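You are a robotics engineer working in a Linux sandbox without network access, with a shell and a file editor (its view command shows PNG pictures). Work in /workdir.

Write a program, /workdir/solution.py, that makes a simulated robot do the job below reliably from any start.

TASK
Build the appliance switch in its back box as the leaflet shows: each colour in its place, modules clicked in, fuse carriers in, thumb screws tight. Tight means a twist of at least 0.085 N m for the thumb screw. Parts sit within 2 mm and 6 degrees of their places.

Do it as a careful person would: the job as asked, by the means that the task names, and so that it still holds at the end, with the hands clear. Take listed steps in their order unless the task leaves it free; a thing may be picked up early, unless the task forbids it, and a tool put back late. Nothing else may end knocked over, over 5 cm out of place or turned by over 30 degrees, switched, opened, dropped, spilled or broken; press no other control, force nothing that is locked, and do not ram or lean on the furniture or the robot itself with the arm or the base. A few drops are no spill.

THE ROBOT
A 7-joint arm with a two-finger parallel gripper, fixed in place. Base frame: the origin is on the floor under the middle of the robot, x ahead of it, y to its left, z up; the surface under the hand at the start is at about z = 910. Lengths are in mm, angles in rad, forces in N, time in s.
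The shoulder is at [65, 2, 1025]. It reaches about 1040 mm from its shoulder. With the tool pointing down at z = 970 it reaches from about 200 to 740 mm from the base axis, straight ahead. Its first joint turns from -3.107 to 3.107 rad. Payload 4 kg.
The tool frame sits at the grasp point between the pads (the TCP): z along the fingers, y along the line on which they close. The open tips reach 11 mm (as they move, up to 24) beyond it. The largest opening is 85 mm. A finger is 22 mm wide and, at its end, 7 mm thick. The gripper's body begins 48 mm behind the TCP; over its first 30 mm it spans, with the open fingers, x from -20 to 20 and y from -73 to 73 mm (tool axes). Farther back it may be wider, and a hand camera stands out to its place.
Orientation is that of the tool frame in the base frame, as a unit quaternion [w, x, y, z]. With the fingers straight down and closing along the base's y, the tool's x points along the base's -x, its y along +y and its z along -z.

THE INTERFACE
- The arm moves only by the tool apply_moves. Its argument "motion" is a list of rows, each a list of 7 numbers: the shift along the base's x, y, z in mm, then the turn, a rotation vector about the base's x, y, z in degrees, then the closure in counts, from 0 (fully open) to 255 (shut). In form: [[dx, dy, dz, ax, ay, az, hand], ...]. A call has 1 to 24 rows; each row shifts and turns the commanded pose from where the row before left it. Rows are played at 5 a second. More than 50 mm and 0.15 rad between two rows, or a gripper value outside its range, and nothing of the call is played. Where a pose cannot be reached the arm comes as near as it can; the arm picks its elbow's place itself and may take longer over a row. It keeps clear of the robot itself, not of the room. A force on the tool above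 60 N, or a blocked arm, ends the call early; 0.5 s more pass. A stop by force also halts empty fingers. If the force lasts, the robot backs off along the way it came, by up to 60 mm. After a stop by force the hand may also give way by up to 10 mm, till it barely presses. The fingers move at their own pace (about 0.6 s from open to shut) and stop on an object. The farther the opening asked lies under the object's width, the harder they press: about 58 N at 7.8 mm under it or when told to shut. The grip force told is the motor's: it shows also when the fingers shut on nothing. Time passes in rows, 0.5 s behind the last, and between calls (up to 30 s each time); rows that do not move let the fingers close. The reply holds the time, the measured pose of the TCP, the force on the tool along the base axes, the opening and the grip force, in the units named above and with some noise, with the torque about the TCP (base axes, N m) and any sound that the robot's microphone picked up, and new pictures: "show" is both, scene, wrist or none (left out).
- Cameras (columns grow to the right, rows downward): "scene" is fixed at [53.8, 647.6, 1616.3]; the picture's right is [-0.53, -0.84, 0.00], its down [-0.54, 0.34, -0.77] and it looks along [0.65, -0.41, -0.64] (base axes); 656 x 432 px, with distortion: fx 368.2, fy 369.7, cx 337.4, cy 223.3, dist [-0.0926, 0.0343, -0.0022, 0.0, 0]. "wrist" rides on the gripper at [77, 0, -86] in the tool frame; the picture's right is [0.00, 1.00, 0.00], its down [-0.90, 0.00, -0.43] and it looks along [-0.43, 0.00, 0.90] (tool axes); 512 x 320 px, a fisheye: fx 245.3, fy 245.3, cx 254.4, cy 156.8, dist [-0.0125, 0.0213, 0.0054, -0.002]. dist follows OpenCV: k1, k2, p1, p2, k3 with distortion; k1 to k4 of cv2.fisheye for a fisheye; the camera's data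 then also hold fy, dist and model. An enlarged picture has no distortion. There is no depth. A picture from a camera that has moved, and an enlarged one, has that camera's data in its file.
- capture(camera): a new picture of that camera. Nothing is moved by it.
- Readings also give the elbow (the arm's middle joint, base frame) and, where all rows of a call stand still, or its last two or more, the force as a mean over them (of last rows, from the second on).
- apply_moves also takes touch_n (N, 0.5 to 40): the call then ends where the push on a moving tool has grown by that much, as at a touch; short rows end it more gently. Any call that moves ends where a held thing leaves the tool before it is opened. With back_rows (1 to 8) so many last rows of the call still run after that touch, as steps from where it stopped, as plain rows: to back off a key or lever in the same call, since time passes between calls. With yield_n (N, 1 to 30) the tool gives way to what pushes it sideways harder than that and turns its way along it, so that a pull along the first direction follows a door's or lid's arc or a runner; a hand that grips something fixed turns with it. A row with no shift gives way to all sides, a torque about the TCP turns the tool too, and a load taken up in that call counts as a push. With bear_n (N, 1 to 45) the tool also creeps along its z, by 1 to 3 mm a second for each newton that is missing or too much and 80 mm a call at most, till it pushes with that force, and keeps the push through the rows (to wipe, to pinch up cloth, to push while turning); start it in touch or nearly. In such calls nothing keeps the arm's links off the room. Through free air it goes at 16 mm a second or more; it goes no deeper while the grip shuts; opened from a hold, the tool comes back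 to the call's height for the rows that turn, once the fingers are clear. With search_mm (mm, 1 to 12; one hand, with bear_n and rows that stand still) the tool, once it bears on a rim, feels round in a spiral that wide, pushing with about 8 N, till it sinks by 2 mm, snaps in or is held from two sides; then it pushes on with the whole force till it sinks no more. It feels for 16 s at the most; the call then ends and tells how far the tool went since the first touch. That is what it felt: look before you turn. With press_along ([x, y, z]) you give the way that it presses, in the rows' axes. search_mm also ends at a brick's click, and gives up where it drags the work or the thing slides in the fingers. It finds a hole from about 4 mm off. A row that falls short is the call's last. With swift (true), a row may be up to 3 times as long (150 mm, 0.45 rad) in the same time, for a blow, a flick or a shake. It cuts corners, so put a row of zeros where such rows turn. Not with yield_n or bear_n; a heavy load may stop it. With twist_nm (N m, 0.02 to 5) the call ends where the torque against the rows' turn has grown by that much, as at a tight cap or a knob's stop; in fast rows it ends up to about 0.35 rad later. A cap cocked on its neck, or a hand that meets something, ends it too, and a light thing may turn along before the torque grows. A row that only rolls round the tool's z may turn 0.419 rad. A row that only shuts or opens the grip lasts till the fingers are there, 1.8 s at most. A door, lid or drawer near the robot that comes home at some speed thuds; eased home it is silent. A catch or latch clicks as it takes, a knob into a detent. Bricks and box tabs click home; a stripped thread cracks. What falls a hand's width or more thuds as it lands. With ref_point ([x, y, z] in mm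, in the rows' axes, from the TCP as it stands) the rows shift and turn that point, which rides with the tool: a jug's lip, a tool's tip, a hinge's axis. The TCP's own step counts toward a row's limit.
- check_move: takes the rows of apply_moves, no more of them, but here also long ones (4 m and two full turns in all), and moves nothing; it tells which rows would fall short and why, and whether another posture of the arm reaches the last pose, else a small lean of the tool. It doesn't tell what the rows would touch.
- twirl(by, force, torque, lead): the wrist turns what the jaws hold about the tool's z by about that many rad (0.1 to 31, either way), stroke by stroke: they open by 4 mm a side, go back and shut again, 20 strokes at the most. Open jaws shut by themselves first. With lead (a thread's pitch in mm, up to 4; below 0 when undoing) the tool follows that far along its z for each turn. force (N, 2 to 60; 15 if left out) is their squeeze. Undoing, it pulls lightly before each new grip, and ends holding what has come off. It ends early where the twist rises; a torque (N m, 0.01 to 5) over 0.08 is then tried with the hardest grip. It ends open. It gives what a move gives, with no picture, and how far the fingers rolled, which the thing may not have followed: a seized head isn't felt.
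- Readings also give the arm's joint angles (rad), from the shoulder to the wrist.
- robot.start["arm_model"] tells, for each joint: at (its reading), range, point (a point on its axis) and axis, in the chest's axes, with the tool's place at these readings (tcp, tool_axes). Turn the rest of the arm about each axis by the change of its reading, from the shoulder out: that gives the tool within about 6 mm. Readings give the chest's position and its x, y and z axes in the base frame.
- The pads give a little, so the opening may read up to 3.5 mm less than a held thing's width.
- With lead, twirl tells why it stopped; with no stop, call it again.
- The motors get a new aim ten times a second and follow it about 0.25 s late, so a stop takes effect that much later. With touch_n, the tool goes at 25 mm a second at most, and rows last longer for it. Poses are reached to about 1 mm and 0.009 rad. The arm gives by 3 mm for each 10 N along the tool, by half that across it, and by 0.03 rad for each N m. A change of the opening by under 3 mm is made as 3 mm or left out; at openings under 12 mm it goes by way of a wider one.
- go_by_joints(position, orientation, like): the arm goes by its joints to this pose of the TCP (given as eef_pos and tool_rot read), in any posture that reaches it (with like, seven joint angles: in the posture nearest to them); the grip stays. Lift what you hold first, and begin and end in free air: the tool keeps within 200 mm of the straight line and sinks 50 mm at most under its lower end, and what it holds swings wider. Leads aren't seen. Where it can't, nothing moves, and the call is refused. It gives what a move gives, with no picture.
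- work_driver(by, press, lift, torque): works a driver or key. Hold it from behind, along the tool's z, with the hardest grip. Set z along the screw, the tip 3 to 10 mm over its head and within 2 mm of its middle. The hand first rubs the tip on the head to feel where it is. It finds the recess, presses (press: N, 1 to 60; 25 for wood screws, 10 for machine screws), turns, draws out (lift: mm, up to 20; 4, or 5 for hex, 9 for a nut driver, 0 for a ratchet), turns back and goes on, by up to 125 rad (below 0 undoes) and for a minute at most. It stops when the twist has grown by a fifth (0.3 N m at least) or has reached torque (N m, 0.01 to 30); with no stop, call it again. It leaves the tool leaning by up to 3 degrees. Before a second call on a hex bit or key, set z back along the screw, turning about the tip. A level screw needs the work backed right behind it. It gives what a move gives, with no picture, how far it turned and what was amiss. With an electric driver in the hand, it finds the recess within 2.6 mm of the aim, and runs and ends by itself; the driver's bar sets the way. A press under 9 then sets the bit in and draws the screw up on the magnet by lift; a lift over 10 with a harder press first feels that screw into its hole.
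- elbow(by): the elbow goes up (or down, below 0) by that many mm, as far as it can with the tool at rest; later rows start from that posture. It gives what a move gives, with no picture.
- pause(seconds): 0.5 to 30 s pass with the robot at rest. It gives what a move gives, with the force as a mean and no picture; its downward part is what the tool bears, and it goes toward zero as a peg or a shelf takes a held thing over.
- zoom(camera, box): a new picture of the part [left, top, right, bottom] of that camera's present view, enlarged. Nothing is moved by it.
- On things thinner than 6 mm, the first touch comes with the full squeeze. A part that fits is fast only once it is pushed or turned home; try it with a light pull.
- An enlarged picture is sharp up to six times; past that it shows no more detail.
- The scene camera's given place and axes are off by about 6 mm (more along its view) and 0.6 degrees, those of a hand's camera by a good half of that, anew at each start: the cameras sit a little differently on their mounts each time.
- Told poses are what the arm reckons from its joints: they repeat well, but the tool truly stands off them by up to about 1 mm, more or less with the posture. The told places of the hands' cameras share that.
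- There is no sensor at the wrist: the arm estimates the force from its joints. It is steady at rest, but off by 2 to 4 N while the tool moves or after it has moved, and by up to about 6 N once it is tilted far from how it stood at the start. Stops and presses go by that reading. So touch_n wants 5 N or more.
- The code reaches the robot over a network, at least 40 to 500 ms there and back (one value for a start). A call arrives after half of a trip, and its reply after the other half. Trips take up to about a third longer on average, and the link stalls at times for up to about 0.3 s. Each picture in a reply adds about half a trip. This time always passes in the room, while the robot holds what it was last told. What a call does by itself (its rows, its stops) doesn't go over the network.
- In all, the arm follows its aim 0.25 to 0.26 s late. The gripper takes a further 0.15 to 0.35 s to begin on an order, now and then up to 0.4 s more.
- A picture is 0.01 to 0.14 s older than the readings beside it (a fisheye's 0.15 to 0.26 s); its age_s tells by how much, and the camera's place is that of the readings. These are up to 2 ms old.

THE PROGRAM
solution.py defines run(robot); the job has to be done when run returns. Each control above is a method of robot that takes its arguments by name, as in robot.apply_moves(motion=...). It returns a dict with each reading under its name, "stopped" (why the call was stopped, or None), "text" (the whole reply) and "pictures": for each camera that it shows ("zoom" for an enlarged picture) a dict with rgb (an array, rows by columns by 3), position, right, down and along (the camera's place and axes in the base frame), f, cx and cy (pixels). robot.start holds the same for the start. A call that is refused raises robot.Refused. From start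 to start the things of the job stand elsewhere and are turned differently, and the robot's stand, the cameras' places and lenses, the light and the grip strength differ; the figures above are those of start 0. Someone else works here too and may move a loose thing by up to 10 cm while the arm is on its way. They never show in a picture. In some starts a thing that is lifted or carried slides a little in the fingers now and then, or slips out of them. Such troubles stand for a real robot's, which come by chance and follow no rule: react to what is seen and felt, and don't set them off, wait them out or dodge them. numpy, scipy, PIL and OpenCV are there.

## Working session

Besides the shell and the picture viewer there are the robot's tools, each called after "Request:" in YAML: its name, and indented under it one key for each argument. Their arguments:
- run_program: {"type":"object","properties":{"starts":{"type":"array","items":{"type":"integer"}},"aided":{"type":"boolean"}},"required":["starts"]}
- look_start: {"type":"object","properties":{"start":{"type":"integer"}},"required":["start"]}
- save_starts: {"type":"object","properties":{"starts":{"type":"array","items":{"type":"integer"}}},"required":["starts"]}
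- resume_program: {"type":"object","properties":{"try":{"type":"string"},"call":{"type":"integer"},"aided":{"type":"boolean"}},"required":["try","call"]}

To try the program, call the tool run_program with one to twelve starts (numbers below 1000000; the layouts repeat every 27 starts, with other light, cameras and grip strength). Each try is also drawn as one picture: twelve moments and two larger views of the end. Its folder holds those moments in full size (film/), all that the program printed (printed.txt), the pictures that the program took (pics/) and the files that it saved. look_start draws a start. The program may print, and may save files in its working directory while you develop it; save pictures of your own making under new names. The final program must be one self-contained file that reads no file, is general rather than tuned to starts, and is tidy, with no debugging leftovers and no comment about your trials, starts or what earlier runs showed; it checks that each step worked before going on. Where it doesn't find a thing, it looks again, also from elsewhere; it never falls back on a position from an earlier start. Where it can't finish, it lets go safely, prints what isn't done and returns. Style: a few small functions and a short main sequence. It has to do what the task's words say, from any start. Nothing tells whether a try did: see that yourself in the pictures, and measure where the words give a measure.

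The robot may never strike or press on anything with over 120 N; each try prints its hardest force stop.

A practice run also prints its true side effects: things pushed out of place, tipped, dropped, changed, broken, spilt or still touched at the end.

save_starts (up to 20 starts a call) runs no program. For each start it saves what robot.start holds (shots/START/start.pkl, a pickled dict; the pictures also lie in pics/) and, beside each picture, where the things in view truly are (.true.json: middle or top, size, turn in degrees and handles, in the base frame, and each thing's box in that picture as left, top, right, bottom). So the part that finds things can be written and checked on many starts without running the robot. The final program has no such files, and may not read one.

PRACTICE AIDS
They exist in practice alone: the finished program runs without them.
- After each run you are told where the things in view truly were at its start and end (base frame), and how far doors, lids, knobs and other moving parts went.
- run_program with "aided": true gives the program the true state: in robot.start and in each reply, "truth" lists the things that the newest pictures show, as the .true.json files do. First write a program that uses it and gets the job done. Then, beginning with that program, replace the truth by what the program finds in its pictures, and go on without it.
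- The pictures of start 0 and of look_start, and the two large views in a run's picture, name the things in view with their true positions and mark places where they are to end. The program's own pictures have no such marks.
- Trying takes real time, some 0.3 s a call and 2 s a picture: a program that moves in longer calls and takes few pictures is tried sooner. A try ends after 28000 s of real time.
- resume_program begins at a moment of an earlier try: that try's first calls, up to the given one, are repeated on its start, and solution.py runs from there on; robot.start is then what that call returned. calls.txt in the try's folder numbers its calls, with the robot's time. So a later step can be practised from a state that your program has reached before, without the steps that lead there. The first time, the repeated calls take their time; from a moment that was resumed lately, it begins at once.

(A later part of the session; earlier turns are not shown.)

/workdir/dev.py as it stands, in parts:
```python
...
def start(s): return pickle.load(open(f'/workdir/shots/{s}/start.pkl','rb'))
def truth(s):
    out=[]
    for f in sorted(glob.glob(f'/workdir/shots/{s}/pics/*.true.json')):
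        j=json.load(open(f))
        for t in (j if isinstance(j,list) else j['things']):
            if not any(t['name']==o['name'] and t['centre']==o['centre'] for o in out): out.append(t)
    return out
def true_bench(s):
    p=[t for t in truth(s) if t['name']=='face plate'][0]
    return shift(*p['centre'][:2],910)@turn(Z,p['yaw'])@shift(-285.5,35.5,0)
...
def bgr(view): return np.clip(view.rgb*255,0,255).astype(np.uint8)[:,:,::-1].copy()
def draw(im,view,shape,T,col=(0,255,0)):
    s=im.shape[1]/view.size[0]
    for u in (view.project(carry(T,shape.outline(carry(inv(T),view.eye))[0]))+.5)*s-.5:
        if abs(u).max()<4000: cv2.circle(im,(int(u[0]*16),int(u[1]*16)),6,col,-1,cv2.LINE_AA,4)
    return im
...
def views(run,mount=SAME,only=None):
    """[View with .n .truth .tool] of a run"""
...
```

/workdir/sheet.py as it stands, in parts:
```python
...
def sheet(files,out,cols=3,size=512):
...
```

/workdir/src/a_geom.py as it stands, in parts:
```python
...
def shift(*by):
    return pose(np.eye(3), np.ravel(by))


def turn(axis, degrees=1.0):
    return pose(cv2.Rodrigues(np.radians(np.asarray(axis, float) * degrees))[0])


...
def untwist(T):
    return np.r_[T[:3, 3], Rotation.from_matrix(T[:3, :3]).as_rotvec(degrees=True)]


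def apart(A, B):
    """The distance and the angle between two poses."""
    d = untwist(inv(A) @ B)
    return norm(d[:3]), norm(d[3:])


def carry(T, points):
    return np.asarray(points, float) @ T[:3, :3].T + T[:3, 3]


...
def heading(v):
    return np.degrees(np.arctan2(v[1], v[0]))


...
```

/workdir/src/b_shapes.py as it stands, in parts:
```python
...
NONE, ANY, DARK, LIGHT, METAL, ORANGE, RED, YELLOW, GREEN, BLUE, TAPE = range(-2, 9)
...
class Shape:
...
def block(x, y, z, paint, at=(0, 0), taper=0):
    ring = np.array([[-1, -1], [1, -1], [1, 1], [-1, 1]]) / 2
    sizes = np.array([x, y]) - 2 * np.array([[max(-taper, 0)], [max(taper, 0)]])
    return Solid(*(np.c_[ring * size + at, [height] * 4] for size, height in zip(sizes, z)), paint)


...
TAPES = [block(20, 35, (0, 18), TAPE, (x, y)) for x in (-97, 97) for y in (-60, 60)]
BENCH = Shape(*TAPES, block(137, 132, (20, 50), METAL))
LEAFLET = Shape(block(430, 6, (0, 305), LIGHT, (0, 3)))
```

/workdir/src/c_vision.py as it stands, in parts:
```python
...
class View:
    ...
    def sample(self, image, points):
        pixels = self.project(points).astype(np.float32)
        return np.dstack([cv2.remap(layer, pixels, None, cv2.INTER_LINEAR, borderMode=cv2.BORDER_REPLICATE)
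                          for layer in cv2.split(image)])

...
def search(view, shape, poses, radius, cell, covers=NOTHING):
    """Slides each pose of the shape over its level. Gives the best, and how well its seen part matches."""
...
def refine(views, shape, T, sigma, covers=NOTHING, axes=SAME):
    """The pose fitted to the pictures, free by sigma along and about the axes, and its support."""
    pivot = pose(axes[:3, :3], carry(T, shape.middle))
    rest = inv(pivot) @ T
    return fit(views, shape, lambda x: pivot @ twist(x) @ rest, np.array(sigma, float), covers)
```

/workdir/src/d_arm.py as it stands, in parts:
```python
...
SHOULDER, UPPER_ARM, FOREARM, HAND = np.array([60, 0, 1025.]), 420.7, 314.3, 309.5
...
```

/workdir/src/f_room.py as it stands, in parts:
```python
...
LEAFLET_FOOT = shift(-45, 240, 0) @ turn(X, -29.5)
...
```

```bash
cd /workdir; cat src/e_kinds.py src/f_room.py src/z_dev.py build.py dev.py exp1.py
```

```text
# ---------------------------------------------------------------- the parts

@dataclass(frozen=True, eq=False)
class Kind:
    name: str
    shape: Shape
    rests: tuple  # the ways in which it can lie, each with the period of its turn about the vertical
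    paint: int = ANY


def laid(shape, R, point):
    """The shape turned by R, with its middle over the point and its underside level with it."""
    T = R @ shift(-shape.middle)
    return shift(point - carry(T, shape.corners)[:, 2].min() * Z) @ T


MODULE_RESTS = (turn(Y, -84.3), 360), (SAME, 180), (turn(X, 81.5), 360), (turn(Y, 180), 180)
FRAMES = Kind("grid frame", FRAME, ((SAME, 180),))
FUSES = Kind("fuse module", FUSE, MODULE_RESTS)
SWITCHES = {paint: Kind(f"{name} switch", SWITCH, MODULE_RESTS, paint)
            for paint, name in ((RED, "red"), (BLUE, "blue"), (GREEN, "green"), (YELLOW, "yellow"))}
PLATES = Kind("face plate", PLATE, ((SAME, 180),))
SCREWS = Kind("thumb screw", SCREW, ((turn(X, 90), 360), (turn(X, 110), 360), (turn(X, 180), 1)))
CARRIERS = Kind("fuse carrier", CARRIER, ((SAME, 180), (turn(Y, 90), 90)))


@dataclass(eq=False)
class Part:
    kind: Kind
    T: np.ndarray
    seated: bool = False

    @property
    def middle(self):
        return carry(self.T, self.kind.shape.middle)

    @property
    def cuboids(self):
        return self.T @ self.kind.shape.cuboids


def identify(view, part, covers):
    """Sets a module's kind by the colour of its rocker, if the rocker's place is in sight."""
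    eye = carry(inv(part.T), view.eye)
    points = np.stack(np.meshgrid(np.linspace(-7, 7, 8), np.linspace(-11, 11, 8), (15, 16, 17)), -1).reshape(1, -1, 3)
    seen = (SWITCH.cast(eye, points[0] - eye)[0] == ANY) & view.sees(carry(part.T, points[0]), covers)
    if seen.sum() > 10:
        shares = view.sample(view.paints, carry(part.T, points))[0, seen].mean(0)
        paint = max(SWITCHES, key=lambda paint: shares[paint])
        part.kind = SWITCHES[paint] if shares[paint] > 0.12 else FUSES
        part.share = shares[paint], seen.sum()  # dev


def locate(view, kind, point, radius, covers):
    """The part of this kind that the picture shows near a point of the surface it lies on, or None."""
    shape, step = kind.shape, 6 if kind.shape.radius > 50 else 15
    poses = [laid(shape, turn(Z, angle) @ rest, point) for rest, period in kind.rests for angle in range(0, period, step)]
    T, match = search(view, shape, poses, radius, 0.6 + shape.radius / 40, covers)
    support = 0  # dev
    if match > 0.25:
        T, support = refine([view], shape, T, (1.5, 1.5, 0.2, 0.3, 0.3, step / 3), covers)
    part = Part(kind, T)
    part.match, part.support = match, support  # dev
    CANDIDATES.append(part)  # dev
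    if match > 0.25 and support > 0.35:
        if kind is FUSES:
            identify(view, part, covers)
        return part


SIGNS = ((CARRIERS, (ORANGE,), 5, 0.45), (FUSES, (DARK, LIGHT), 12, 0.8), (FRAMES, (DARK,), 18, 0.3),
         (SCREWS, (METAL,), 5, 0.45))
CANDIDATES = []  # dev


def discover(view, bench, known, fixtures):
    """The parts that show in the picture besides the known ones."""
    found, grid = [], view.ground(view.onto(view.eye + view.T[:3, 2], bench[2, 3]), 130, 2)[0]
    free = view.sees(grid, grown(fixtures, 3)) & (abs(carry(inv(bench), grid)[..., :2] - (-20, 85)) < (410, 220)).all(-1)
    for kind, paints, size, least in SIGNS:
        beneath = [p for p in known + found if kind is SCREWS and p.kind is FRAMES]
        for frame in beneath:
            view.fade(frame.cuboids)
        signs, untried = view.paints[..., paints].max(2), np.ones(free.shape)
        for _ in range(12):
            others = np.vstack([NOTHING, *(p.cuboids for p in known + found if p not in beneath)])
            heat = blur(view.sample(signs * (1 - view.mask(grown(others, 3))), grid)[..., 0] * free, size / 3) * untried
            if heat.max() < least:
                break
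            seed = grid[np.unravel_index(heat.argmax(), heat.shape)]
            untried *= norm(grid - seed, axis=2) > kind.shape.radius
            with suppress(Trouble):
                point = view.onto(seed, bench[2, 3] + 8) - 8 * Z
                found += filter(None, [locate(view, kind, point, 0.8 * kind.shape.radius, np.vstack([fixtures, others]))])
    return [p for p in found if view.sees(carry(p.T, p.kind.shape.corners)).mean() > 0.8]
# ---------------------------------------------------------------- the room

TOP = cuboid((-2000, 2000), (-2000, 2000), (-200, -2))
ROOM = np.array([cuboid((-2000, 2000), (445, 900), (0, 900)), cuboid((-2000, 310), (95, 900), (495, 900))])
FIXTURES = np.array([cuboid((-96, 96), (-90, 90), (0, 20)), cuboid((232, 339), (-102, 31), (0, 22)),
                     cuboid((233, 317), (75, 106), (0, 22)), cuboid((-700, -432), (0, 300), (0, 115)),
                     cuboid((-470, -430), (-108, -68), (0, 20)), cuboid((-700, -485), (-140, 0), (0, 90))])
LEAFLET_FOOT = shift(-45, 240, 0) @ turn(X, -29.5)


class Cell:
    """The arm and what is known of the things around it."""

    def __init__(self, robot):
        self.arm, self.parts, self.held, self.bench = Arm(robot), [], None, SAME
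        self.leaflet = LEAFLET_FOOT @ cuboid((-400, 400), (-10, 10), (0, 320))

    def things(self, *without):
        """The cuboids of all that stands on the work top."""
        return np.vstack([self.bench @ np.vstack([FIXTURES, BOX.cuboids, self.leaflet[None]]),
                          *(p.T @ p.kind.shape.cuboids for p in self.parts if p not in (self.held, *without))])

    def obstacles(self, *without):
        return np.vstack([self.bench @ TOP[None], self.bench @ ROOM, self.things(*without)])

    def load(self):
        """The cuboids of the fingers and of what they hold, in the tool frame."""
        held = inv(self.arm.T) @ self.held.T @ self.held.kind.shape.cuboids if self.held else NOTHING
        return np.vstack([fingers(round(self.arm.opening), round(self.arm.opening)), held])

    def route(self, goal):
        """Free rows from the tool to the goal, or None."""
        start, load, obstacles = self.arm.T, self.load(), self.obstacles()
        margin = min(25, *(gap(body(T, load), obstacles) - 1 for T in (start, goal)))
        slack = min(0, *leeway(np.array([start, goal]))) - 0.04
        between = [[], [home(goal[:3, 3])], [home(start[:3, 3]), home(goal[:3, 3])]]
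        for vias, height in product(between, (0, 100, 140, 180)):
            over = [raised(T, max(0, self.bench[2, 3] + height - T[2, 3])) for T in (start, goal)]
            corners = [start, over[0], *vias, over[1], goal]
            legs = [glide(a, b) for a, b in zip(corners, corners[1:]) if max(apart(a, b)) > 0.01] or [[goal]]
            rows = [T for leg in legs for T in leg + leg[-1:]]
            halfway = [a @ twist(untwist(inv(a) @ b) / 2) for a, b in zip([start] + rows, rows)]
            if leeway(np.array(rows)).min() > slack and all(
                    gap(body(T, load), obstacles) > margin for T in rows + halfway):
                return rows + [goal]

    def travel(self, goal):
        rows = self.route(goal)
        if not rows:
            raise Trouble("there is no free way")
        self.arm.move(rows)

    def look(self, point, distance, radius, lean=(30, 0, 0)):
        """A view of the point. The tool leans outward, leans sideways and is spun about as given."""
        load, obstacles, options = self.load(), self.obstacles(), []
        radial = turn(Z, heading(point - SHOULDER))
        for *angles, share in product(range(0, 61, 15), range(-30, 31, 15), range(-120, 121, 30), (1, 0.8)):
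            R = radial @ turn(Y, -angles[0]) @ turn(X, 180 + angles[1]) @ turn(Z, angles[2]) @ self.arm.camera
            T = pose(R[:3, :3], point - distance * share * R[:3, 2]) @ inv(self.arm.camera)
            options.append((norm(np.subtract(angles, lean) / (15, 15, 30)) + 8 * (1 - share), T))
        for _, T in sorted(options, key=lambda option: option[0]):
            if leeway(T) > 0.1 and gap(body(T, load), obstacles) > 20 and self.route(T):
                self.travel(T)
                return self.arm.view(point, radius)
        raise Trouble("there is no place to look from")


import pickle, time
np.set_printoptions(precision=2, suppress=True, linewidth=220)
LOG = open('log.txt', 'w')
class Spy:
    n = 0; t = 0; truth = []
    def __init__(self, robot):
        self.robot, self.start, self.Refused = robot, robot.start, robot.Refused
        self.file = open('calls.pkl', 'wb'); self.keep('start', {}, robot.start)
    def keep(self, name, kw, r):
        Spy.t = r.get('t', Spy.t); Spy.truth = r.get('truth') or Spy.truth
        r = dict(r); r['pictures'] = {k: {a: b for a, b in p.items() if a != 'rgb'} for k, p in r.get('pictures', {}).items()}
        pickle.dump((Spy.n, name, kw, r), self.file); self.file.flush()
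    def __getattr__(self, name):
        def call(**kw):
            Spy.n += 1; Spy.last = name, {k: v for k, v in kw.items() if k not in ('motion', 'position', 'orientation', 'like')}, len(kw.get('motion', ''))
            r = getattr(self.robot, name)(**kw); self.keep(name, kw, r); return r
        return call
def log(*a): print(f'[{Spy.n} {Spy.t:.0f}s]', *(round(float(x), 2) if isinstance(x, (float, np.floating)) else x for x in a), file=LOG, flush=True)
def note(a):
    r = a.reply; known = ('t:','eef_pos','tool_rot','wrist_force','moment','opening','grip_force','joint','elbow','chest','mean force','stopped in','truth')
    log('   .', getattr(Spy, 'last', ''), r['eef_pos'], 'F', r['wrist_force'], 'op', r['opening'], 'q3', r['joint angles'][2], ' | '.join(l for l in r['text'].split('\n') if not l.startswith(known))[:200] if Spy.n else '')
_run = run
def run(robot):
    _run(Spy(robot)); log('end, cpu', time.process_time())
import sys,glob
mode=sys.argv[1] if len(sys.argv)>1 else 'dev'
files=sorted(glob.glob('/workdir/src/[a-y]_*.py'))
s=''.join(open(f).read().rstrip()+'\n\n\n' for f in files)
if mode=='final': s='\n'.join(l for l in s.split('\n') if not l.endswith('# dev')).rstrip()+'\n'
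else: s+=(open(sys.argv[2]).read() if len(sys.argv)>2 else '')+'\n'+open('/workdir/src/z_dev.py').read()
compile(s,'solution.py','exec'); open('/workdir/solution.py','w').write(s); print(mode,len(s.split('\n')),'lines')
import pickle,sys,json,glob,time,os
sys.path.insert(0,'/workdir')
def _load():
    for f in sorted(glob.glob('/workdir/src/[a-y]_*.py')):
        exec(compile(open(f).read(),f,'exec'),globals())
_load()
from sheet import sheet
np.set_printoptions(precision=2,suppress=True,linewidth=200)
def start(s): return pickle.load(open(f'/workdir/shots/{s}/start.pkl','rb'))
def truth(s):
    out=[]
    for f in sorted(glob.glob(f'/workdir/shots/{s}/pics/*.true.json')):
        j=json.load(open(f))
        for t in (j if isinstance(j,list) else j['things']):
            if not any(t['name']==o['name'] and t['centre']==o['centre'] for o in out): out.append(t)
    return out
def true_bench(s):
    p=[t for t in truth(s) if t['name']=='face plate'][0]
    return shift(*p['centre'][:2],910)@turn(Z,p['yaw'])@shift(-285.5,35.5,0)
def tpose(t):
    n=t['name']; c=np.array(t['centre']); R=turn(Z,t['yaw'])
    if 'module' in n: sh=FUSE if 'fuse' in n else SWITCH; R=R@turn(Y,-t['tilt'])
    elif 'screw' in n: sh=SCREW; R=R@turn(X,t['tilt'])
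    else: sh={'grid frame':FRAME,'fuse carrier':CARRIER,'face plate':PLATE}[n]
    return sh,shift(c)@R@shift(-sh.middle)
def loadpic(f):
    f=f[:-4] if f.endswith('.png') else f
    d=json.load(open(f+'.json')); d['rgb']=cv2.imread(f+'.png')[:,:,::-1].copy(); return d
def pinhole(p):
    p=dict(p); K=np.array([[p['f'],0,p['cx']],[0,p['fy'],p['cy']],[0,0,1]]); K2=K.copy(); K2[1,1]=p['f']
    if p['model']=='radial': p['rgb']=cv2.undistort(p['rgb'],K,np.array(p['dist'],float),None,K2)
    else:
        K2[0,0]=K2[1,1]=p['f']=200; p['rgb']=cv2.fisheye.undistortImage(p['rgb'],K,np.array(p['dist'],float),None,K2)
    return p
def bgr(view): return np.clip(view.rgb*255,0,255).astype(np.uint8)[:,:,::-1].copy()
def draw(im,view,shape,T,col=(0,255,0)):
    s=im.shape[1]/view.size[0]
    for u in (view.project(carry(T,shape.outline(carry(inv(T),view.eye))[0]))+.5)*s-.5:
        if abs(u).max()<4000: cv2.circle(im,(int(u[0]*16),int(u[1]*16)),6,col,-1,cv2.LINE_AA,4)
    return im
def wire(im,view,cuboids,col=(0,255,255)):
    s=im.shape[1]/view.size[0]; C=np.array(list(product((-1,1),repeat=3)))
    for B in cuboids:
        P=carry(B,C)
        for i in range(8):
            for j in range(i):
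                if abs(C[i]-C[j]).sum()==2:
                    Q=P[i]+(P[j]-P[i])*np.linspace(0,1,20)[:,None]; Q=Q[(Q-view.eye)@view.T[:3,2]>15]
                    if len(Q)>1: cv2.line(im,*[tuple((view.project(q)*s).clip(-3e4,3e4).astype(int).tolist()) for q in (Q[0],Q[-1])],col,1,cv2.LINE_AA)
    return im
def log(*a): pass
def note(a): pass
def calls(run):
    run=glob.glob(f'/workdir/runs/{run}')[0]; out=[]; f=open(run+'/calls.pkl','rb')
    while True:
        try: out.append(pickle.load(f))
        except Exception: break
    return out
class Fake:
    """Kinematic stand-in."""
    class Refused(Exception): pass
    def __init__(s,k):
        s.start=start(k); s.T=pose(Rotation.from_quat(np.roll(s.start['tool_rot'],-1)).as_matrix(),s.start['eef_pos']); s.o=85; s.t=0; s.cam=inv(s.T)@camera_pose(s.start['pictures']['wrist'])
    def reply(s): return dict(stopped=None,text='',t=s.t,eef_pos=s.T[:3,3].copy(),tool_rot=np.roll(Rotation.from_matrix(s.T[:3,:3]).as_quat(),1),opening=s.o,wrist_force=[0,0,0],**{'joint angles':joints_for(s.T)})
    def apply_moves(s,motion,**k):
        for r in motion:
            assert norm(r[:3])<=50 and norm(r[3:6])<=8.59,r
            s.T=pose((turn(r[3:6])@s.T)[:3,:3],s.T[:3,3]+r[:3]); s.o=(255-r[6])/3; s.t+=.2
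        s.t+=.7; return s.reply()
    def go_by_joints(s,position,orientation,like): s.T=pose(Rotation.from_quat(np.roll(orientation,-1)).as_matrix(),position); return s.reply()
    def zoom(s,camera,box):
        C=s.T@s.cam; return dict(pictures=dict(zoom=dict(rgb=np.zeros((64,64,3),np.uint8),position=C[:3,3],right=C[:3,0],down=C[:3,1],along=C[:3,2],f=50,cx=32,cy=32)))
def tool(r): return pose(Rotation.from_quat(np.roll(r['tool_rot'],-1)).as_matrix(),r['eef_pos'])
def views(run,mount=SAME,only=None):
    """[View with .n .truth .tool] of a run"""
    C=calls(run); fs=sorted(glob.glob(f'/workdir/runs/{run}/pics/*zoom.png')); out=[]; k=0
    w=wood_colour(np.float32(loadpic(glob.glob(f'/workdir/runs/{run}/pics/000_wrist.png')[0])['rgb']/255)); gains=WOOD*w[1]/w
    cam=inv(tool(C[0][3]))@camera_pose(C[0][3]['pictures']['wrist'])@mount
    for n,name,kw,r in C:
        if 'eef_pos' in r: T,o=tool(r),round(r['opening'])
        if name=='zoom':
            if only is None or only(k,n):
                v=View(loadpic(fs[k]),T@cam,T@np.vstack([fingers(o-1,o+2),PALM[:2]]),gains); v.n,v.truth,v.tool,v.o=n,r.get('truth'),T,o; out.append(v)
            k+=1
    return out
def survey_data(robot, B):
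    cell = Cell(robot); arm = cell.arm; tags = []
    arm.swing(home(arm.T[:3, 3]))
    for pan in (0, 40, -40):
        arm.move(glide(arm.T, home(SHOULDER + 400 * turn(Z, pan)[:3, 0])))
        arm.view(carry(arm.T @ arm.camera, 400 * Z), 1000); log('lookout', pan)
    cell.bench = B
    for lean in ((15, 0, 0), (30, 30, 60), (15, -30, -90), (45, 0, -30)):
        cell.look(carry(B, 45 * Z), 220, 110, lean); log('calib', lean, untwist(inv(B) @ arm.T))
    cell.look(carry(B, (-45, 240, 40)), 420, 1000, (60, 0, 0)); log('leaflet', untwist(inv(B) @ arm.T))
    for k, x in enumerate((-350, -185, -20, 145, 310)):
        for y in (-30, 175)[::(-1) ** k]:
            cell.look(carry(B, (x, y, 10)), 330, 190, (45, 0, 0)); log('cell', x, y, untwist(inv(B) @ arm.T), joints_for(arm.T), arm.reply['joint angles'])
def run(robot):
    p = [t for t in robot.start['truth'] if t['name'] == 'face plate'][0]
    survey_data(robot, shift(*p['centre'][:2], 910) @ turn(Z, p['yaw']) @ shift(-285.5, 35.5, 0))
```

View /workdir/start0/pics/000_scene.png

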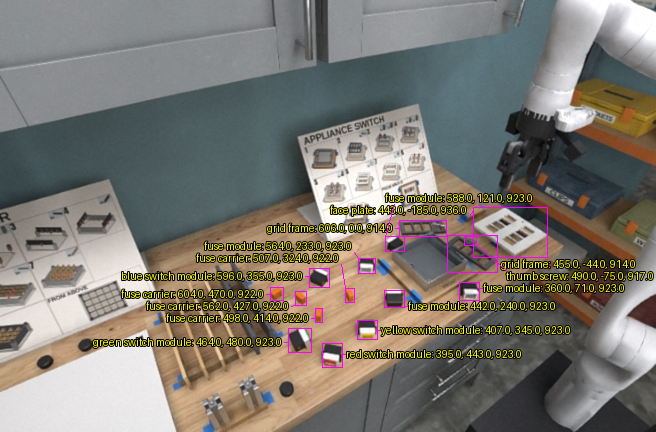

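```bash
cd /workdir; cat /tmp/t7.py; echo ------; cat /tmp/t3.py; ls /tmp/t*.py; cat sheet.py; ls old; cat > /tmp/a.py <<'E'
from dev import *
L=[]
for s in (0,2,8,11):
    for v in views(f'015_start{s}',only=lambda k,n:k in(0,1,2,7)):
        L.append(bgr(v))
sheet(L,'/workdir/v/a.png',4,380)
E
python3 /tmp/a.py
```

```text
from dev import *
import dev
M={0:[-0.06,0.3,0.24,-0.27,-0.42,0.47],2:[0.25,1.06,0.94,0.3,0.09,-0.09],8:[-3.54,0.24,0.09,0.11,0.06,0.15],11:[-2.56,0.19,3.04,0,-0.4,-0.6]}
ims=[]; rows={}; bad=[]
def crop(v,p,col):
    c=p.middle; r=p.kind.shape.radius*1.3+8; u=v.project(c); k=v.f/norm(c-v.eye)*r; im=draw(cv2.resize(bgr(v),None,fx=2,fy=2),v,p.kind.shape,p.T,col); A=np.array([[k/80,0,u[0]-k],[0,k/80,u[1]-k]])*2
    im=cv2.warpAffine(im,A,(160,160),flags=cv2.WARP_INVERSE_MAP|cv2.INTER_CUBIC); cv2.putText(im,f'{p.match:.2f} {p.support:.2f} {p.kind.name[:6]}',(2,12),0,.42,(0,255,255)); return im
for s in M:
    B=true_bench(s); TR=[(t['name'],*tpose(t)) for t in truth(s)]; hit=set()
    fx=np.vstack([B@FIXTURES,B@BOX.cuboids,[B@LEAFLET_FOOT@cuboid((-400,400),(-10,10),(0,320))],B@shift(285.5,-35.5,22)@PLATE.cuboids])
    t=time.time(); nc=0
    for v in views(f'015_start{s}',twist(M[s]),only=lambda k,n:k>=8):
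        dev.CANDIDATES.clear(); F=discover(v,B,[],fx); nc+=len(dev.CANDIDATES)
        for p in dev.CANDIDATES:
            i=min(range(len(TR)),key=lambda i:norm(carry(TR[i][2],TR[i][1].middle)-p.middle)); n,sh,T=TR[i]; d=norm(carry(T,sh.middle)-p.middle); a=apart(T,p.T)[1]; a=min(a,abs(180-a))
            ok=d<7 and p.kind.name in n and (a<10 or sh is SCREW)
            if p in F and ok: hit.add(i); rows.setdefault(p.kind.name.split()[-1],[]).append((p.match,p.support))
            if (p in F and not ok) or (p.kind is SCREWS and p.match>.15): bad.append(crop(v,p,(0,255,0) if p in F else (0,0,255)))
    print(s,round(time.time()-t,1),nc,'missed',[TR[i][0] for i in range(len(TR)) if i not in hit])
for k in rows: print(k,len(rows[k]),*np.percentile(rows[k],[0,10,50],axis=0).T)
sheet(bad[:72],'v/a.png',12,160); print(len(bad))
------
from dev import *
def hand_eye(views, shape, T):
    found=[refine(v,shape,T,[3,3,3,.3,.3,.7]) for v in views]
    corners=carry(shape.cuboids[0],[[0,0,0]]); corners=np.array([[x,y,50] for x in(-65,65) for y in(-65,65)])
    sigma=np.array([3,3,3,.4,.4,.4,5,5,3,.01,.01,2])
    def misses(x): return np.hstack([x/sigma]+[(v.project(carry(v.T@inv(v.T@twist(x[:6]))@T@twist(x[6:]),corners))-v.project(carry(F,corners))).ravel()*2 for v,(F,_) in zip(views,found)])
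    r=least_squares(misses,0*sigma,loss='soft_l1')
    print('   sup',np.array([s for _,s in found]),'res px',abs(r.fun[12:]).reshape(len(views),-1).max(1)/2)
    return r.x,found
ims=[]
for s in (0,2,8,11):
    B=true_bench(s); vs=views(f'015_start{s}',only=lambda k,n:3<=k<7); t=time.time()
    x,found=hand_eye(vs,BOX,B); print(s,x,round(time.time()-t,1))
    if s in(0,8):
        for v,(F,_) in zip(vs,found): ims.append(draw(bgr(v),v,BOX,F)[:470])
sheet(ims,'v/a.png',4,512)
/tmp/t.py
/tmp/t1.py
/tmp/t2.py
/tmp/t3.py
/tmp/t4.py
/tmp/t5.py
/tmp/t6.py
/tmp/t7.py
/tmp/t8.py
import sys,glob,cv2,numpy as np
def sheet(files,out,cols=3,size=512):
    ims=[]
    for f in files:
        im=cv2.imread(f) if isinstance(f,str) else f
        s=size/max(im.shape[:2]); 
        if s!=1: im=cv2.resize(im,None,fx=s,fy=s,interpolation=cv2.INTER_AREA if s<1 else cv2.INTER_CUBIC)
        if isinstance(f,str): cv2.putText(im,f.split('/')[-1][:-4],(3,14),0,0.5,(0,255,255),1)
        ims.append(im)
    H=max(i.shape[0] for i in ims); W=max(i.shape[1] for i in ims)
    rows=(len(ims)+cols-1)//cols
    o=np.zeros((rows*H,min(cols,len(ims))*W,3),np.uint8)
    for k,i in enumerate(ims): o[k//cols*H:k//cols*H+i.shape[0],k%cols*W:k%cols*W+i.shape[1]]=i
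    cv2.imwrite(out,o)
if __name__=='__main__':
    sheet(sys.argv[4:],sys.argv[1],int(sys.argv[2]),int(sys.argv[3]))
a_geom0.py
b_arm0.py
z_exp.py
z_head.py
```

View /workdir/v/a.png

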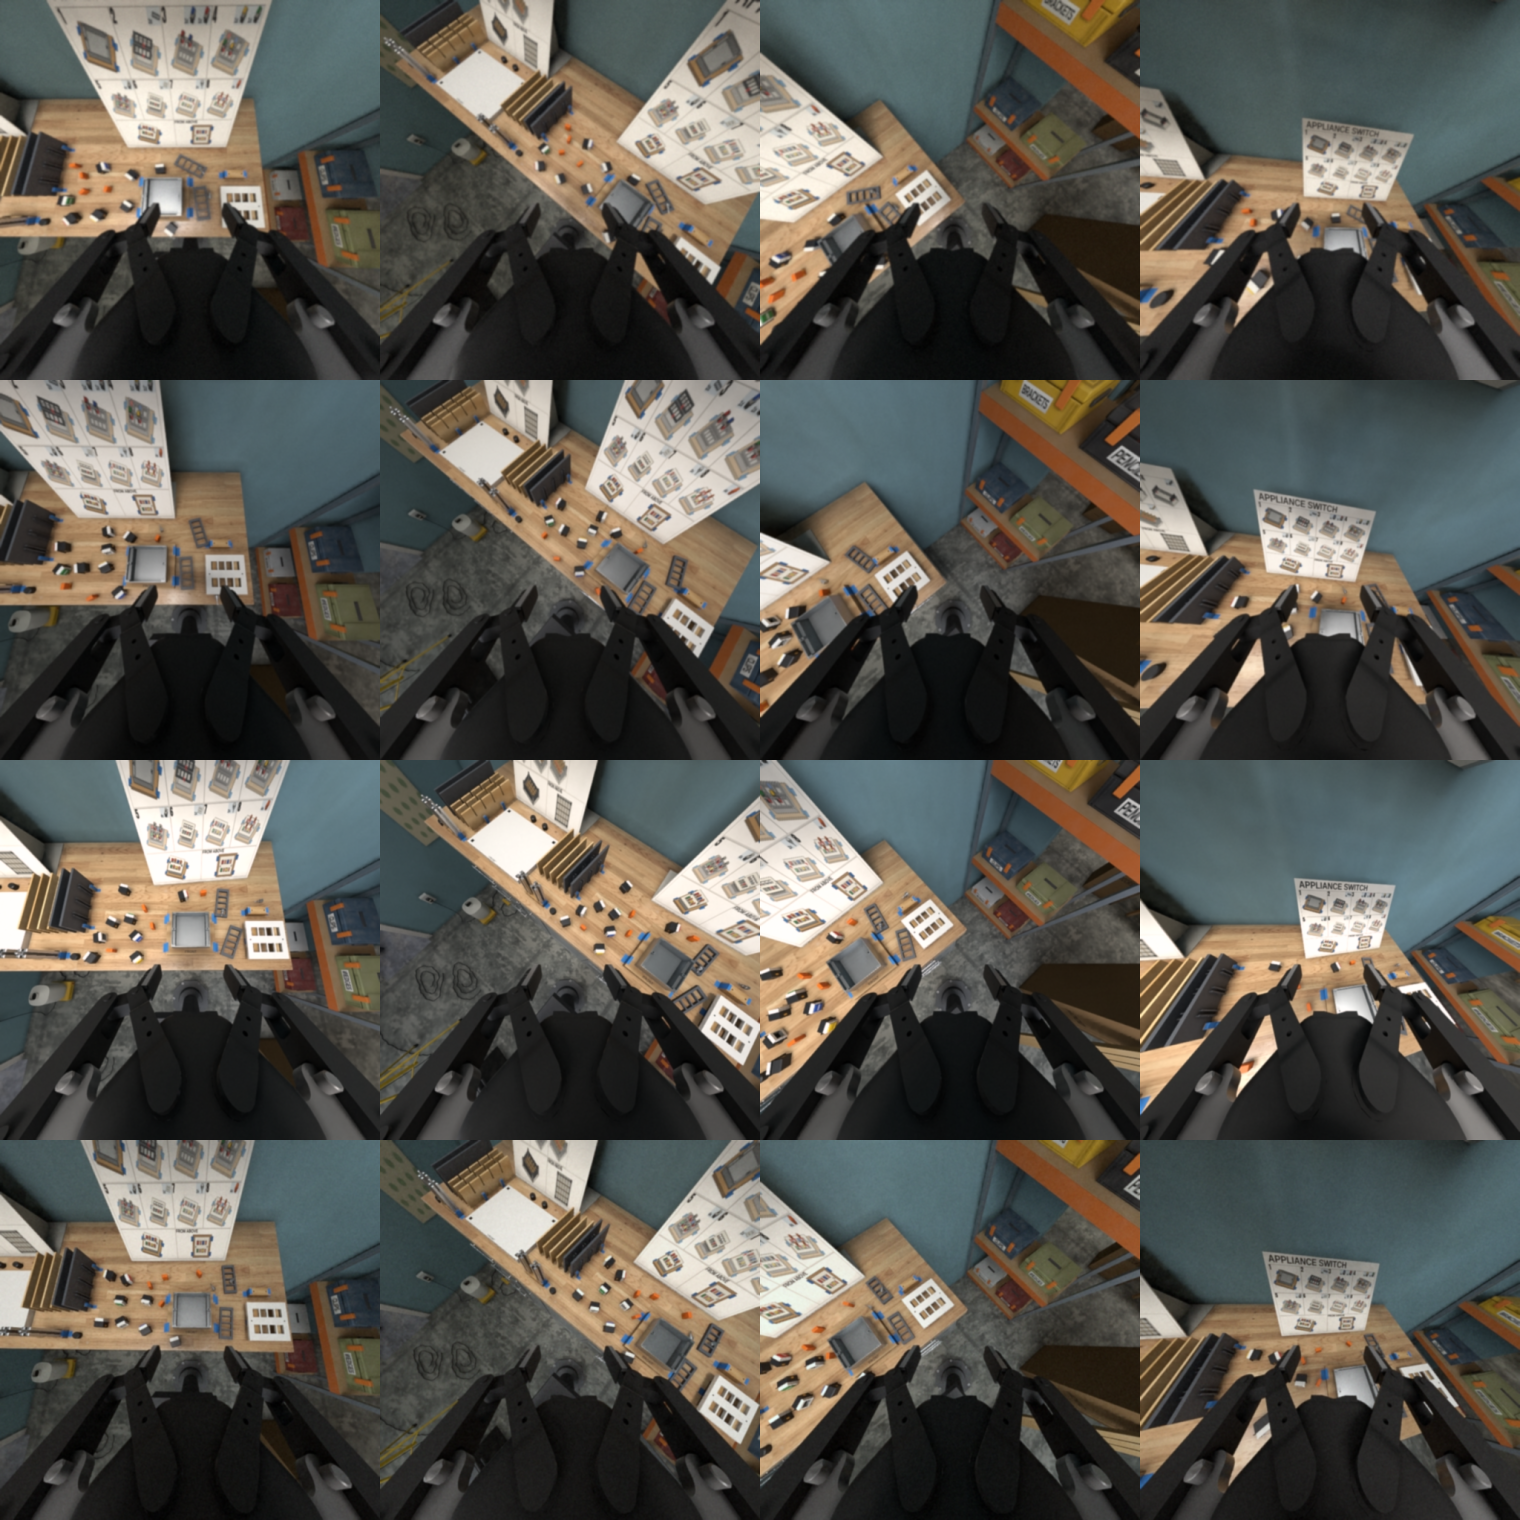

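```bash
cd /workdir; for d in runs/015*; do echo $d $(ls $d/pics/*zoom.png 2>/dev/null | wc -l); done | xargs; cat > /tmp/a.py <<'E'
from dev import *
import dev
for s in range(14):
    B=true_bench(s); T=truth(s); p=[t for t in T if t['name']=='face plate'][0]
    print(s,B[:3,3],round(heading(B[:,0])),'plate',p['centre'],'r',round(norm((p['centre']-SHOULDER)[:2])),'frames r',[round(norm((t['centre']-SHOULDER)[:2])) for t in T if t['name']=='grid frame'], start(s)['eef_pos'])
ims=[]
for name,sh in (('BENCH',BENCH),('TAPES',Shape(*TAPES))):
  for s in (0,2,8,11):
    B=true_bench(s); out=[]
    for v,pan in zip(views(f'015_start{s}',only=lambda k,n:k<3),(0,40,-40)):
        ahead=turn(Z,pan)[:3,0]*430+(60,0,910); t=time.time()
        T,m=search(v,sh,[shift(ahead)@turn(Z,yaw) for yaw in range(-150,-29,4)],280,3)
        out.append((np.round(apart(B,T),1).tolist(),round(float(m),2)))
    print(name,s,out,round(time.time()-t,1))
E
python3 /tmp/a.py
```

```text
runs/015_start0 18 runs/015_start10 0 runs/015_start11 18 runs/015_start2 18 runs/015_start3 0 runs/015_start4 0 runs/015_start6 0 runs/015_start7 0 runs/015_start8 18 runs/015_start9 0
0 [478.5 100.5 910. ] -90 plate [443.0, -185.0, 936.0] r 425 frames r [397, 546] [376.7, 2.8, 1216.1]
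1 [578.5 100.5 910. ] -90 plate [543.0, -185.0, 936.0] r 517 frames r [490, 642] [367.4, 82.8, 1183.1]
2 [528.5 150.5 910. ] -90 plate [493.0, -135.0, 936.0] r 454 frames r [440, 614] [373.0, -51.9, 1145.0]
3 [ 373.98 -302.22  910.  ] -135 plate [147.0, -479.0, 936.0] r 487 frames r [755, 433] [370.4, -68.8, 1144.6]
4 [528.5 150.5 910. ] -90 plate [493.0, -135.0, 936.0] r 454 frames r [404, 563] [429.1, -163.5, 1145.1]
5 [578.5   0.5 910. ] -90 plate [543.0, -285.0, 936.0] r 561 frames r [584, 774] [365.3, -90.0, 1144.8]
6 [578.5 -49.5 910. ] -90 plate [543.0, -335.0, 936.0] r 588 frames r [515, 688] [371.5, -271.8, 1145.5]
7 [378.5 250.5 910. ] -90 plate [343.0, -35.0, 936.0] r 285 frames r [387, 553] [433.2, -87.1, 1145.0]
8 [578.5   0.5 910. ] -90 plate [543.0, -285.0, 936.0] r 561 frames r [509, 667] [329.9, 181.0, 1169.5]
9 [578.5   0.5 910. ] -90 plate [543.0, -285.0, 936.0] r 561 frames r [626, 776] [271.1, -261.2, 1144.7]
10 [373.22 302.98 910.  ] -45 plate [550.0, 76.0, 936.0] r 496 frames r [782, 566] [309.5, 214.1, 1220.8]
11 [578.5   0.5 910. ] -90 plate [543.0, -285.0, 936.0] r 561 frames r [499, 692] [369.5, 69.9, 1144.9]
12 [528.5 100.5 910. ] -90 plate [493.0, -185.0, 936.0] r 471 frames r [403, 683] [376.2, -8.9, 1145.5]
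13 [578.5   0.5 910. ] -90 plate [543.0, -285.0, 936.0] r 561 frames r [516, 674] [244.5, -285.9, 1145.0]
BENCH 0 [([2.9, 0.0], 0.49), ([251.3, 0.0], 0.46), ([487.2, 0.0], 0.29)] 0.5
BENCH 2 [([11.5, 0.0], 0.54), ([12.1, 0.0], 0.53), ([457.4, 28.0], 0.37)] 0.5
BENCH 8 [([5.7, 0.0], 0.57), ([16.1, 0.0], 0.31), ([12.9, 0.0], 0.39)] 0.6
BENCH 11 [([7.9, 0.0], 0.56), ([303.1, 48.0], 0.33), ([15.7, 0.0], 0.4)] 0.5
TAPES 0 [([7.1, 0.0], 0.13), ([4.3, 0.0], 0.1), ([394.5, 4.0], 0.0)] 0.4
TAPES 2 [([199.7, 60.0], 0.15), ([1.1, 0.0], 0.13), ([562.0, 4.0], 0.0)] 0.5
TAPES 8 [([3.8, 0.0], 0.2), ([123.1, 4.0], 0.25), ([126.3, 4.0], 0.25)] 0.4
TAPES 11 [([6.7, 0.0], 0.21), ([126.1, 4.0], 0.23), ([126.5, 4.0], 0.16)] 0.4
```

```bash
cd /workdir; cat > /tmp/a.py <<'E'
from dev import *
import dev
ims=[]
SH=Shape(*TAPES, block(137,132,(20,50),METAL), *(block(x,y,(22,30),LIGHT,(285.5+a,-35.5+b)) for x,y,a,b in ((146,25,0,60),(146,25,0,-60),(146,28,0,0),(19,96,63,0),(19,96,-63,0))))
for s in (0,2,8,11):
    B=true_bench(s); out=[]
    for v,pan in zip(views(f'015_start{s}',only=lambda k,n:k<3),(0,40,-40)):
        ahead=turn(Z,pan)[:3,0]*430+(60,0,910); t=time.time()
        T,m=search(v,SH,[shift(ahead)@turn(Z,yaw)@shift(-SH.middle*(1,1,0)) for yaw in range(-150,-29,3)],330,3)
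        out.append((np.round(apart(B,T),1).tolist(),round(float(m),2)))
        if pan==0:
            t=time.time()
            L,m=search(v,LEAFLET,[B@LEAFLET_FOOT],200,4); L2,sup=refine([v],LEAFLET,L,(4,4,.2,.5,.5,1),axes=B)
            print('  leaflet',untwist(inv(B)@L),round(m,2),untwist(inv(B)@L2),round(sup,2),round(time.time()-t,1))
            im=cv2.resize(bgr(v),None,fx=2,fy=2); draw(im,v,SH,B); draw(im,v,LEAFLET,L2); draw(im,v,LEAFLET,L,(0,0,255)); ims.append(im[:680])
    print(s,out,round(time.time()-t,1))
sheet(ims,'v/a.png',2,800)
E
python3 /tmp/a.py
```

```text
  leaflet [-245.   388.     0.   -29.5    0.     0. ] -0.5 [-243.67  400.67    0.22  -29.64    0.19    0.83] 0.31 0.3
0 [([5.5, 0.0], 0.6), ([425.2, 42.0], 0.48), ([9.1, 0.0], 0.53)] 1.7
  leaflet [-109.   180.     0.   -29.5    0.     0. ] 0.3 [-125.1   188.75   -0.36  -29.22    0.47   -0.15] 0.51 0.3
2 [([1.1, 0.0], 0.64), ([10.7, 0.0], 0.47), ([7.1, 0.0], 0.52)] 1.1
  leaflet [ 39.  204.    0.  -29.5   0.    0. ] 0.08 [ 44.56 202.03   0.03 -29.53  -1.16   2.72] 0.21 0.3
8 [([4.1, 0.0], 0.56), ([375.9, 51.0], 0.47), ([3.4, 0.0], 0.54)] 1.7
  leaflet [-53.  252.    0.  -29.5   0.    0. ] 0.25 [-54.17 253.43   0.32 -30.22  -0.66  -1.07] 0.96 0.3
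11 [([9.9, 0.0], 0.54), ([380.5, 51.0], 0.47), ([16.5, 3.0], 0.52)] 1.8
```

View /workdir/v/a.png

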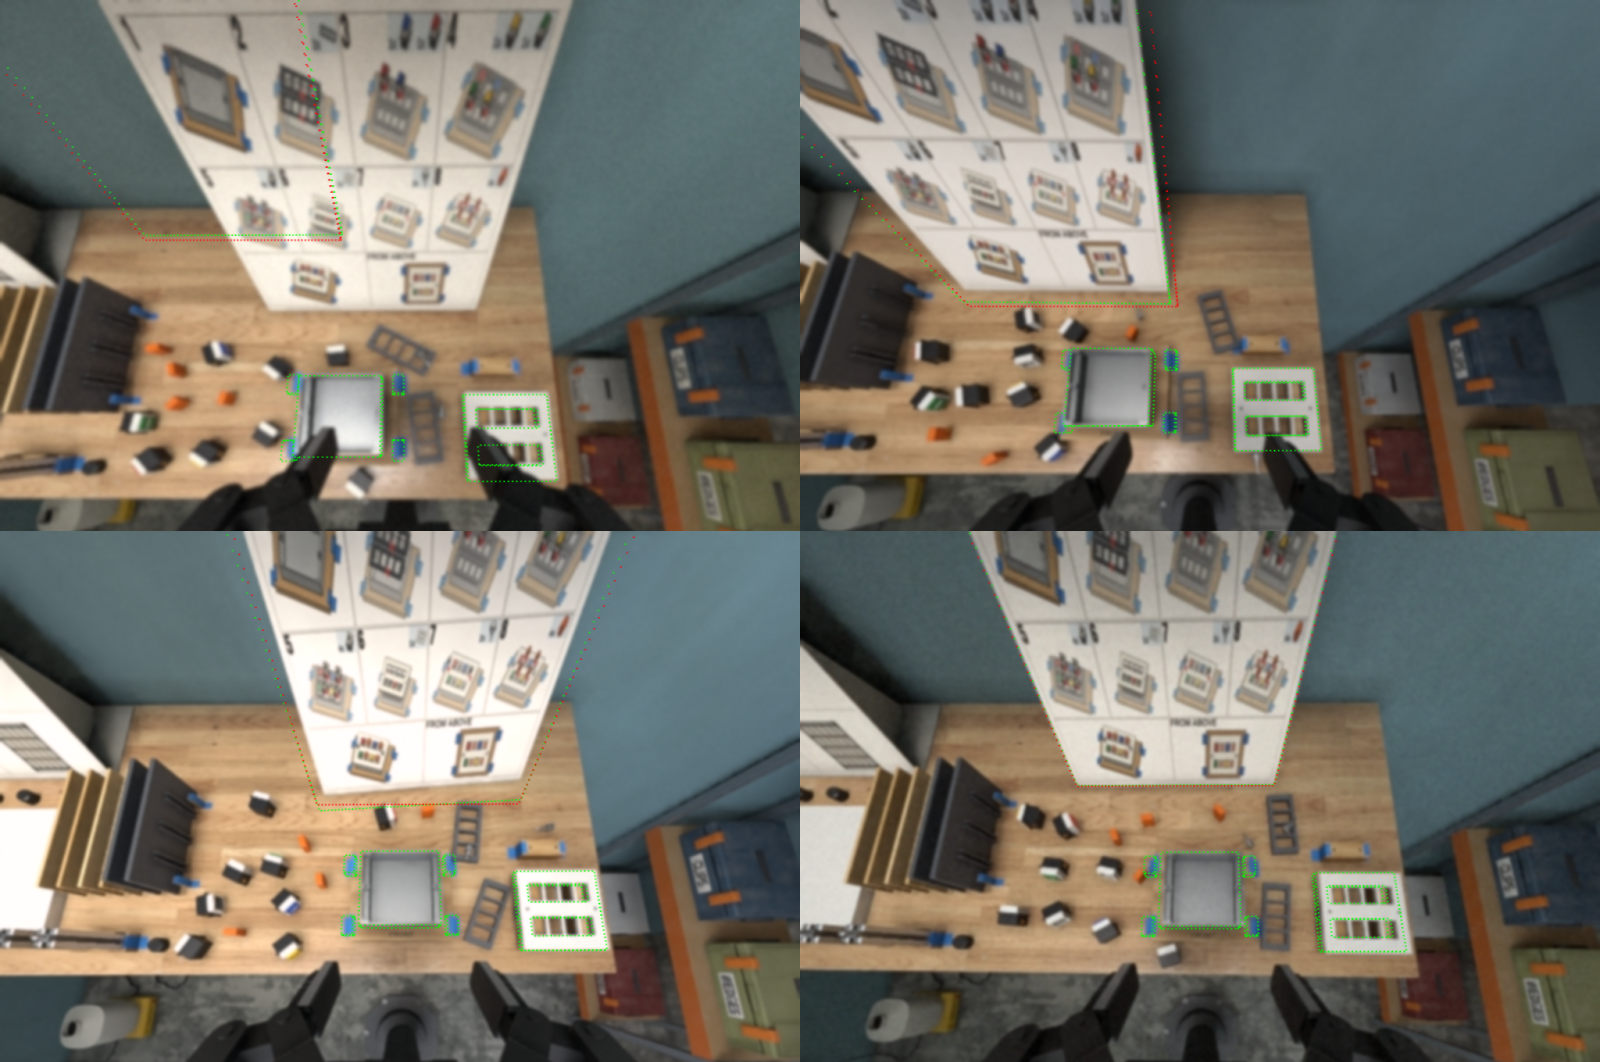

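```bash
cd /workdir; cat > /tmp/a.py <<'E'
from dev import *
ims=[]
for s in (0,2,8,11):
    B=true_bench(s)
    v=views(f'015_start{s}',only=lambda k,n:k==0)[0]
    hsv=cv2.cvtColor(v.rgb,cv2.COLOR_RGB2HSV)
    f=lambda P: np.percentile(v.sample(hsv,carry(B,P)[None])[0],[20,50,80],axis=0).T.round(2).tolist()
    print(s,'paper',f([[x,265,10] for x in range(-150,80,5)])[:],'plate',f([[x,-35,30] for x in range(250,320,3)]),'wood',f([[x,y,0] for x in range(-300,200,20) for y in(-120,170)])[1:])
    ims.append(np.hstack([bgr(v)[:330],(v.paints[:330,:,[LIGHT,METAL,TAPE]]*255).astype(np.uint8)]))
sheet(ims,'v/a.png',2,800)
E
python3 /tmp/a.py
```

```text
0 paper [[35.73, 38.21, 39.77], [0.09, 0.09, 0.15], [0.79, 0.95, 0.99]] plate [[39.36, 42.11, 45.36], [0.05, 0.05, 0.06], [0.74, 0.87, 0.88]] wood [[0.23, 0.36, 0.39], [0.54, 0.78, 0.82]]
2 paper [[29.49, 31.07, 33.68], [0.07, 0.08, 0.13], [0.75, 0.87, 0.88]] plate [[33.75, 36.43, 37.24], [0.03, 0.04, 0.04], [0.69, 0.71, 0.72]] wood [[0.23, 0.39, 0.42], [0.52, 0.68, 0.74]]
8 paper [[12.81, 20.59, 31.48], [0.05, 0.07, 0.32], [0.7, 1.04, 1.05]] plate [[29.14, 32.1, 34.26], [0.04, 0.04, 0.04], [1.01, 1.01, 1.02]] wood [[0.32, 0.38, 0.4], [0.72, 0.82, 0.89]]
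11 paper [[30.87, 34.88, 38.22], [0.08, 0.1, 0.31], [0.52, 0.83, 0.85]] plate [[44.54, 53.72, 57.52], [0.03, 0.03, 0.03], [0.81, 0.82, 0.82]] wood [[0.34, 0.37, 0.4], [0.54, 0.67, 0.72]]
```

View /workdir/v/a.png

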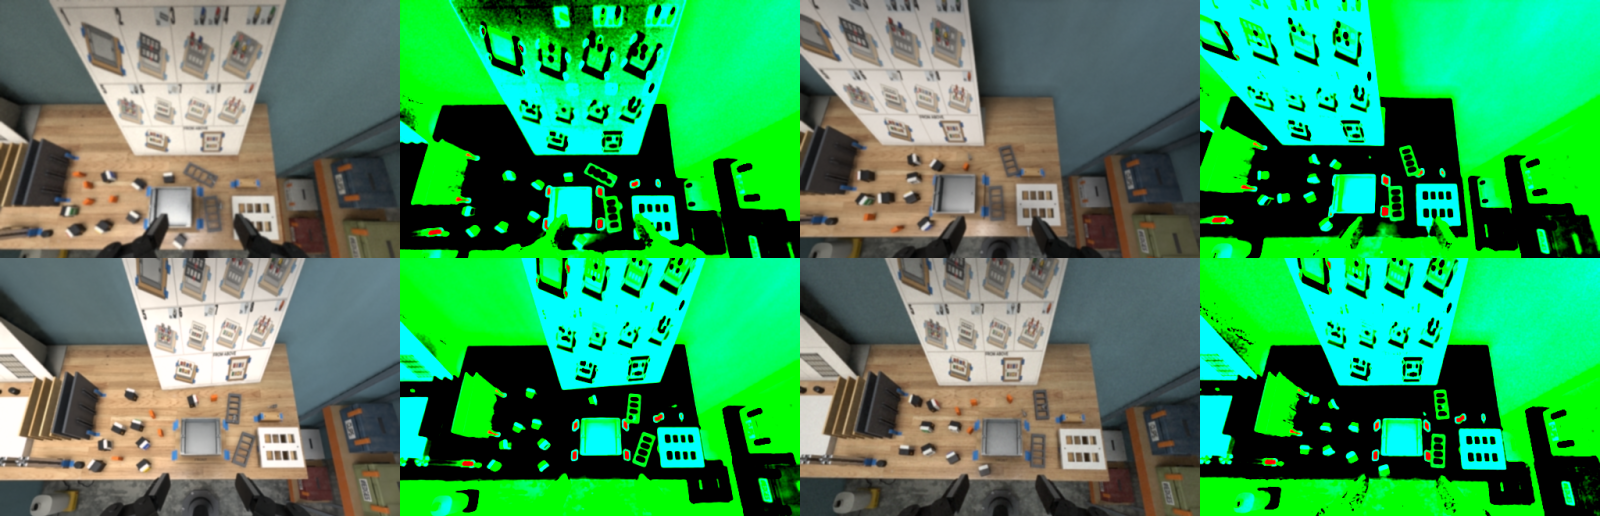

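```bash
cd /workdir; cat > /tmp/a.py <<'E'
from dev import *
ims=[]
FOOT=Shape(block(430,6,(0,60),LIGHT,(0,3)))
for s in (0,2,8,11):
    B=true_bench(s)
    for v in views(f'015_start{s}',only=lambda k,n:k in (0,1,7)):
        t=time.time()
        L,m=search(v,FOOT,[B@shift(-45,240,0)@turn(Z,a)@turn(X,-29.5) for a in range(-8,9,2)],200,4); L2,sup=refine([v],LEAFLET,L,(4,4,.2,.5,.5,1),axes=B)
        print(s,untwist(inv(B)@L@turn(X,29.5)),round(m,2),untwist(inv(B)@L2@turn(X,29.5)),round(sup,2),round(time.time()-t,1))
E
python3 /tmp/a.py
```

```text
0 [ 43. 224.   0.   0.   0.   0.] 0.19 [ 42.01 220.54   0.21  -0.79  -0.86  -0.65] 0.94 0.1
0 [ 47. 228.   0.   0.   0.   0.] 0.19 [ 44.42 223.18   0.04  -0.01   0.39   0.45] 0.99 0.1
0 [ 47. 228.   0.   0.   0.   0.] 0.16 [ 46.13 221.77   2.14  -0.42  -0.01   0.32] 0.94 0.2
2 [-125.  220.    0.    0.    0.    0.] 0.27 [-127.31  215.96    1.22   -1.02   -0.41   -0.87] 0.94 0.1
2 [-125.  220.    0.    0.    0.    0.] 0.25 [-137.68  216.21   -0.51    0.27    0.03   -0.17] 0.65 0.1
2 [-125.  220.    0.    0.    0.    0.] 0.26 [-124.52  215.17    0.95   -1.35   -0.06   -0.52] 0.94 0.1
8 [ 51. 248.   0.   0.  -0.   4.] 0.24 [ 52.59 246.56   0.6   -0.78   0.97   6.1 ] 0.98 0.1
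8 [ 43. 248.   0.   0.  -0.   4.] 0.24 [ 53.11 248.94  -0.6    0.38   0.38   5.33] 0.89 0.2
8 [ 51. 248.   0.   0.  -0.   4.] 0.24 [ 52.69 246.14  -0.11  -0.37   0.51   5.23] 0.97 0.2
11 [-53. 252.   0.   0.   0.   0.] 0.26 [-54.17 253.43   0.32  -0.72  -0.9   -0.86] 0.96 0.1
11 [-53. 256.   0.   0.   0.   0.] 0.27 [-51.81 254.59   0.09  -0.06   0.57   0.66] 0.99 0.1
11 [-53. 256.   0.   0.   0.   0.] 0.26 [-54.19 250.75   2.44  -0.35  -0.23  -0.49] 0.79 0.1
```

```bash
cd /workdir
cat old/z_exp.py | head -150
```

```text
def run(robot):
    a=Arm(robot); B=shift(478.3,100.0,910)@turn(Z,-90); G=a.T
    for tq in (0.05,0.07,0.085,0.085,0.1,0.12,0.12,0.15,0.2,0.25,0.3,0.4,0.6):
        a.read(robot.twirl(by=1.5,force=15,torque=tq,lead=0.8)); x=extra(a.reply); m=a.reply['moment']; r=robot.zoom(camera='wrist',box=[200,100,300,200]); L(tq,a.reply['t'],tr(r,'screw'),m,x)
```

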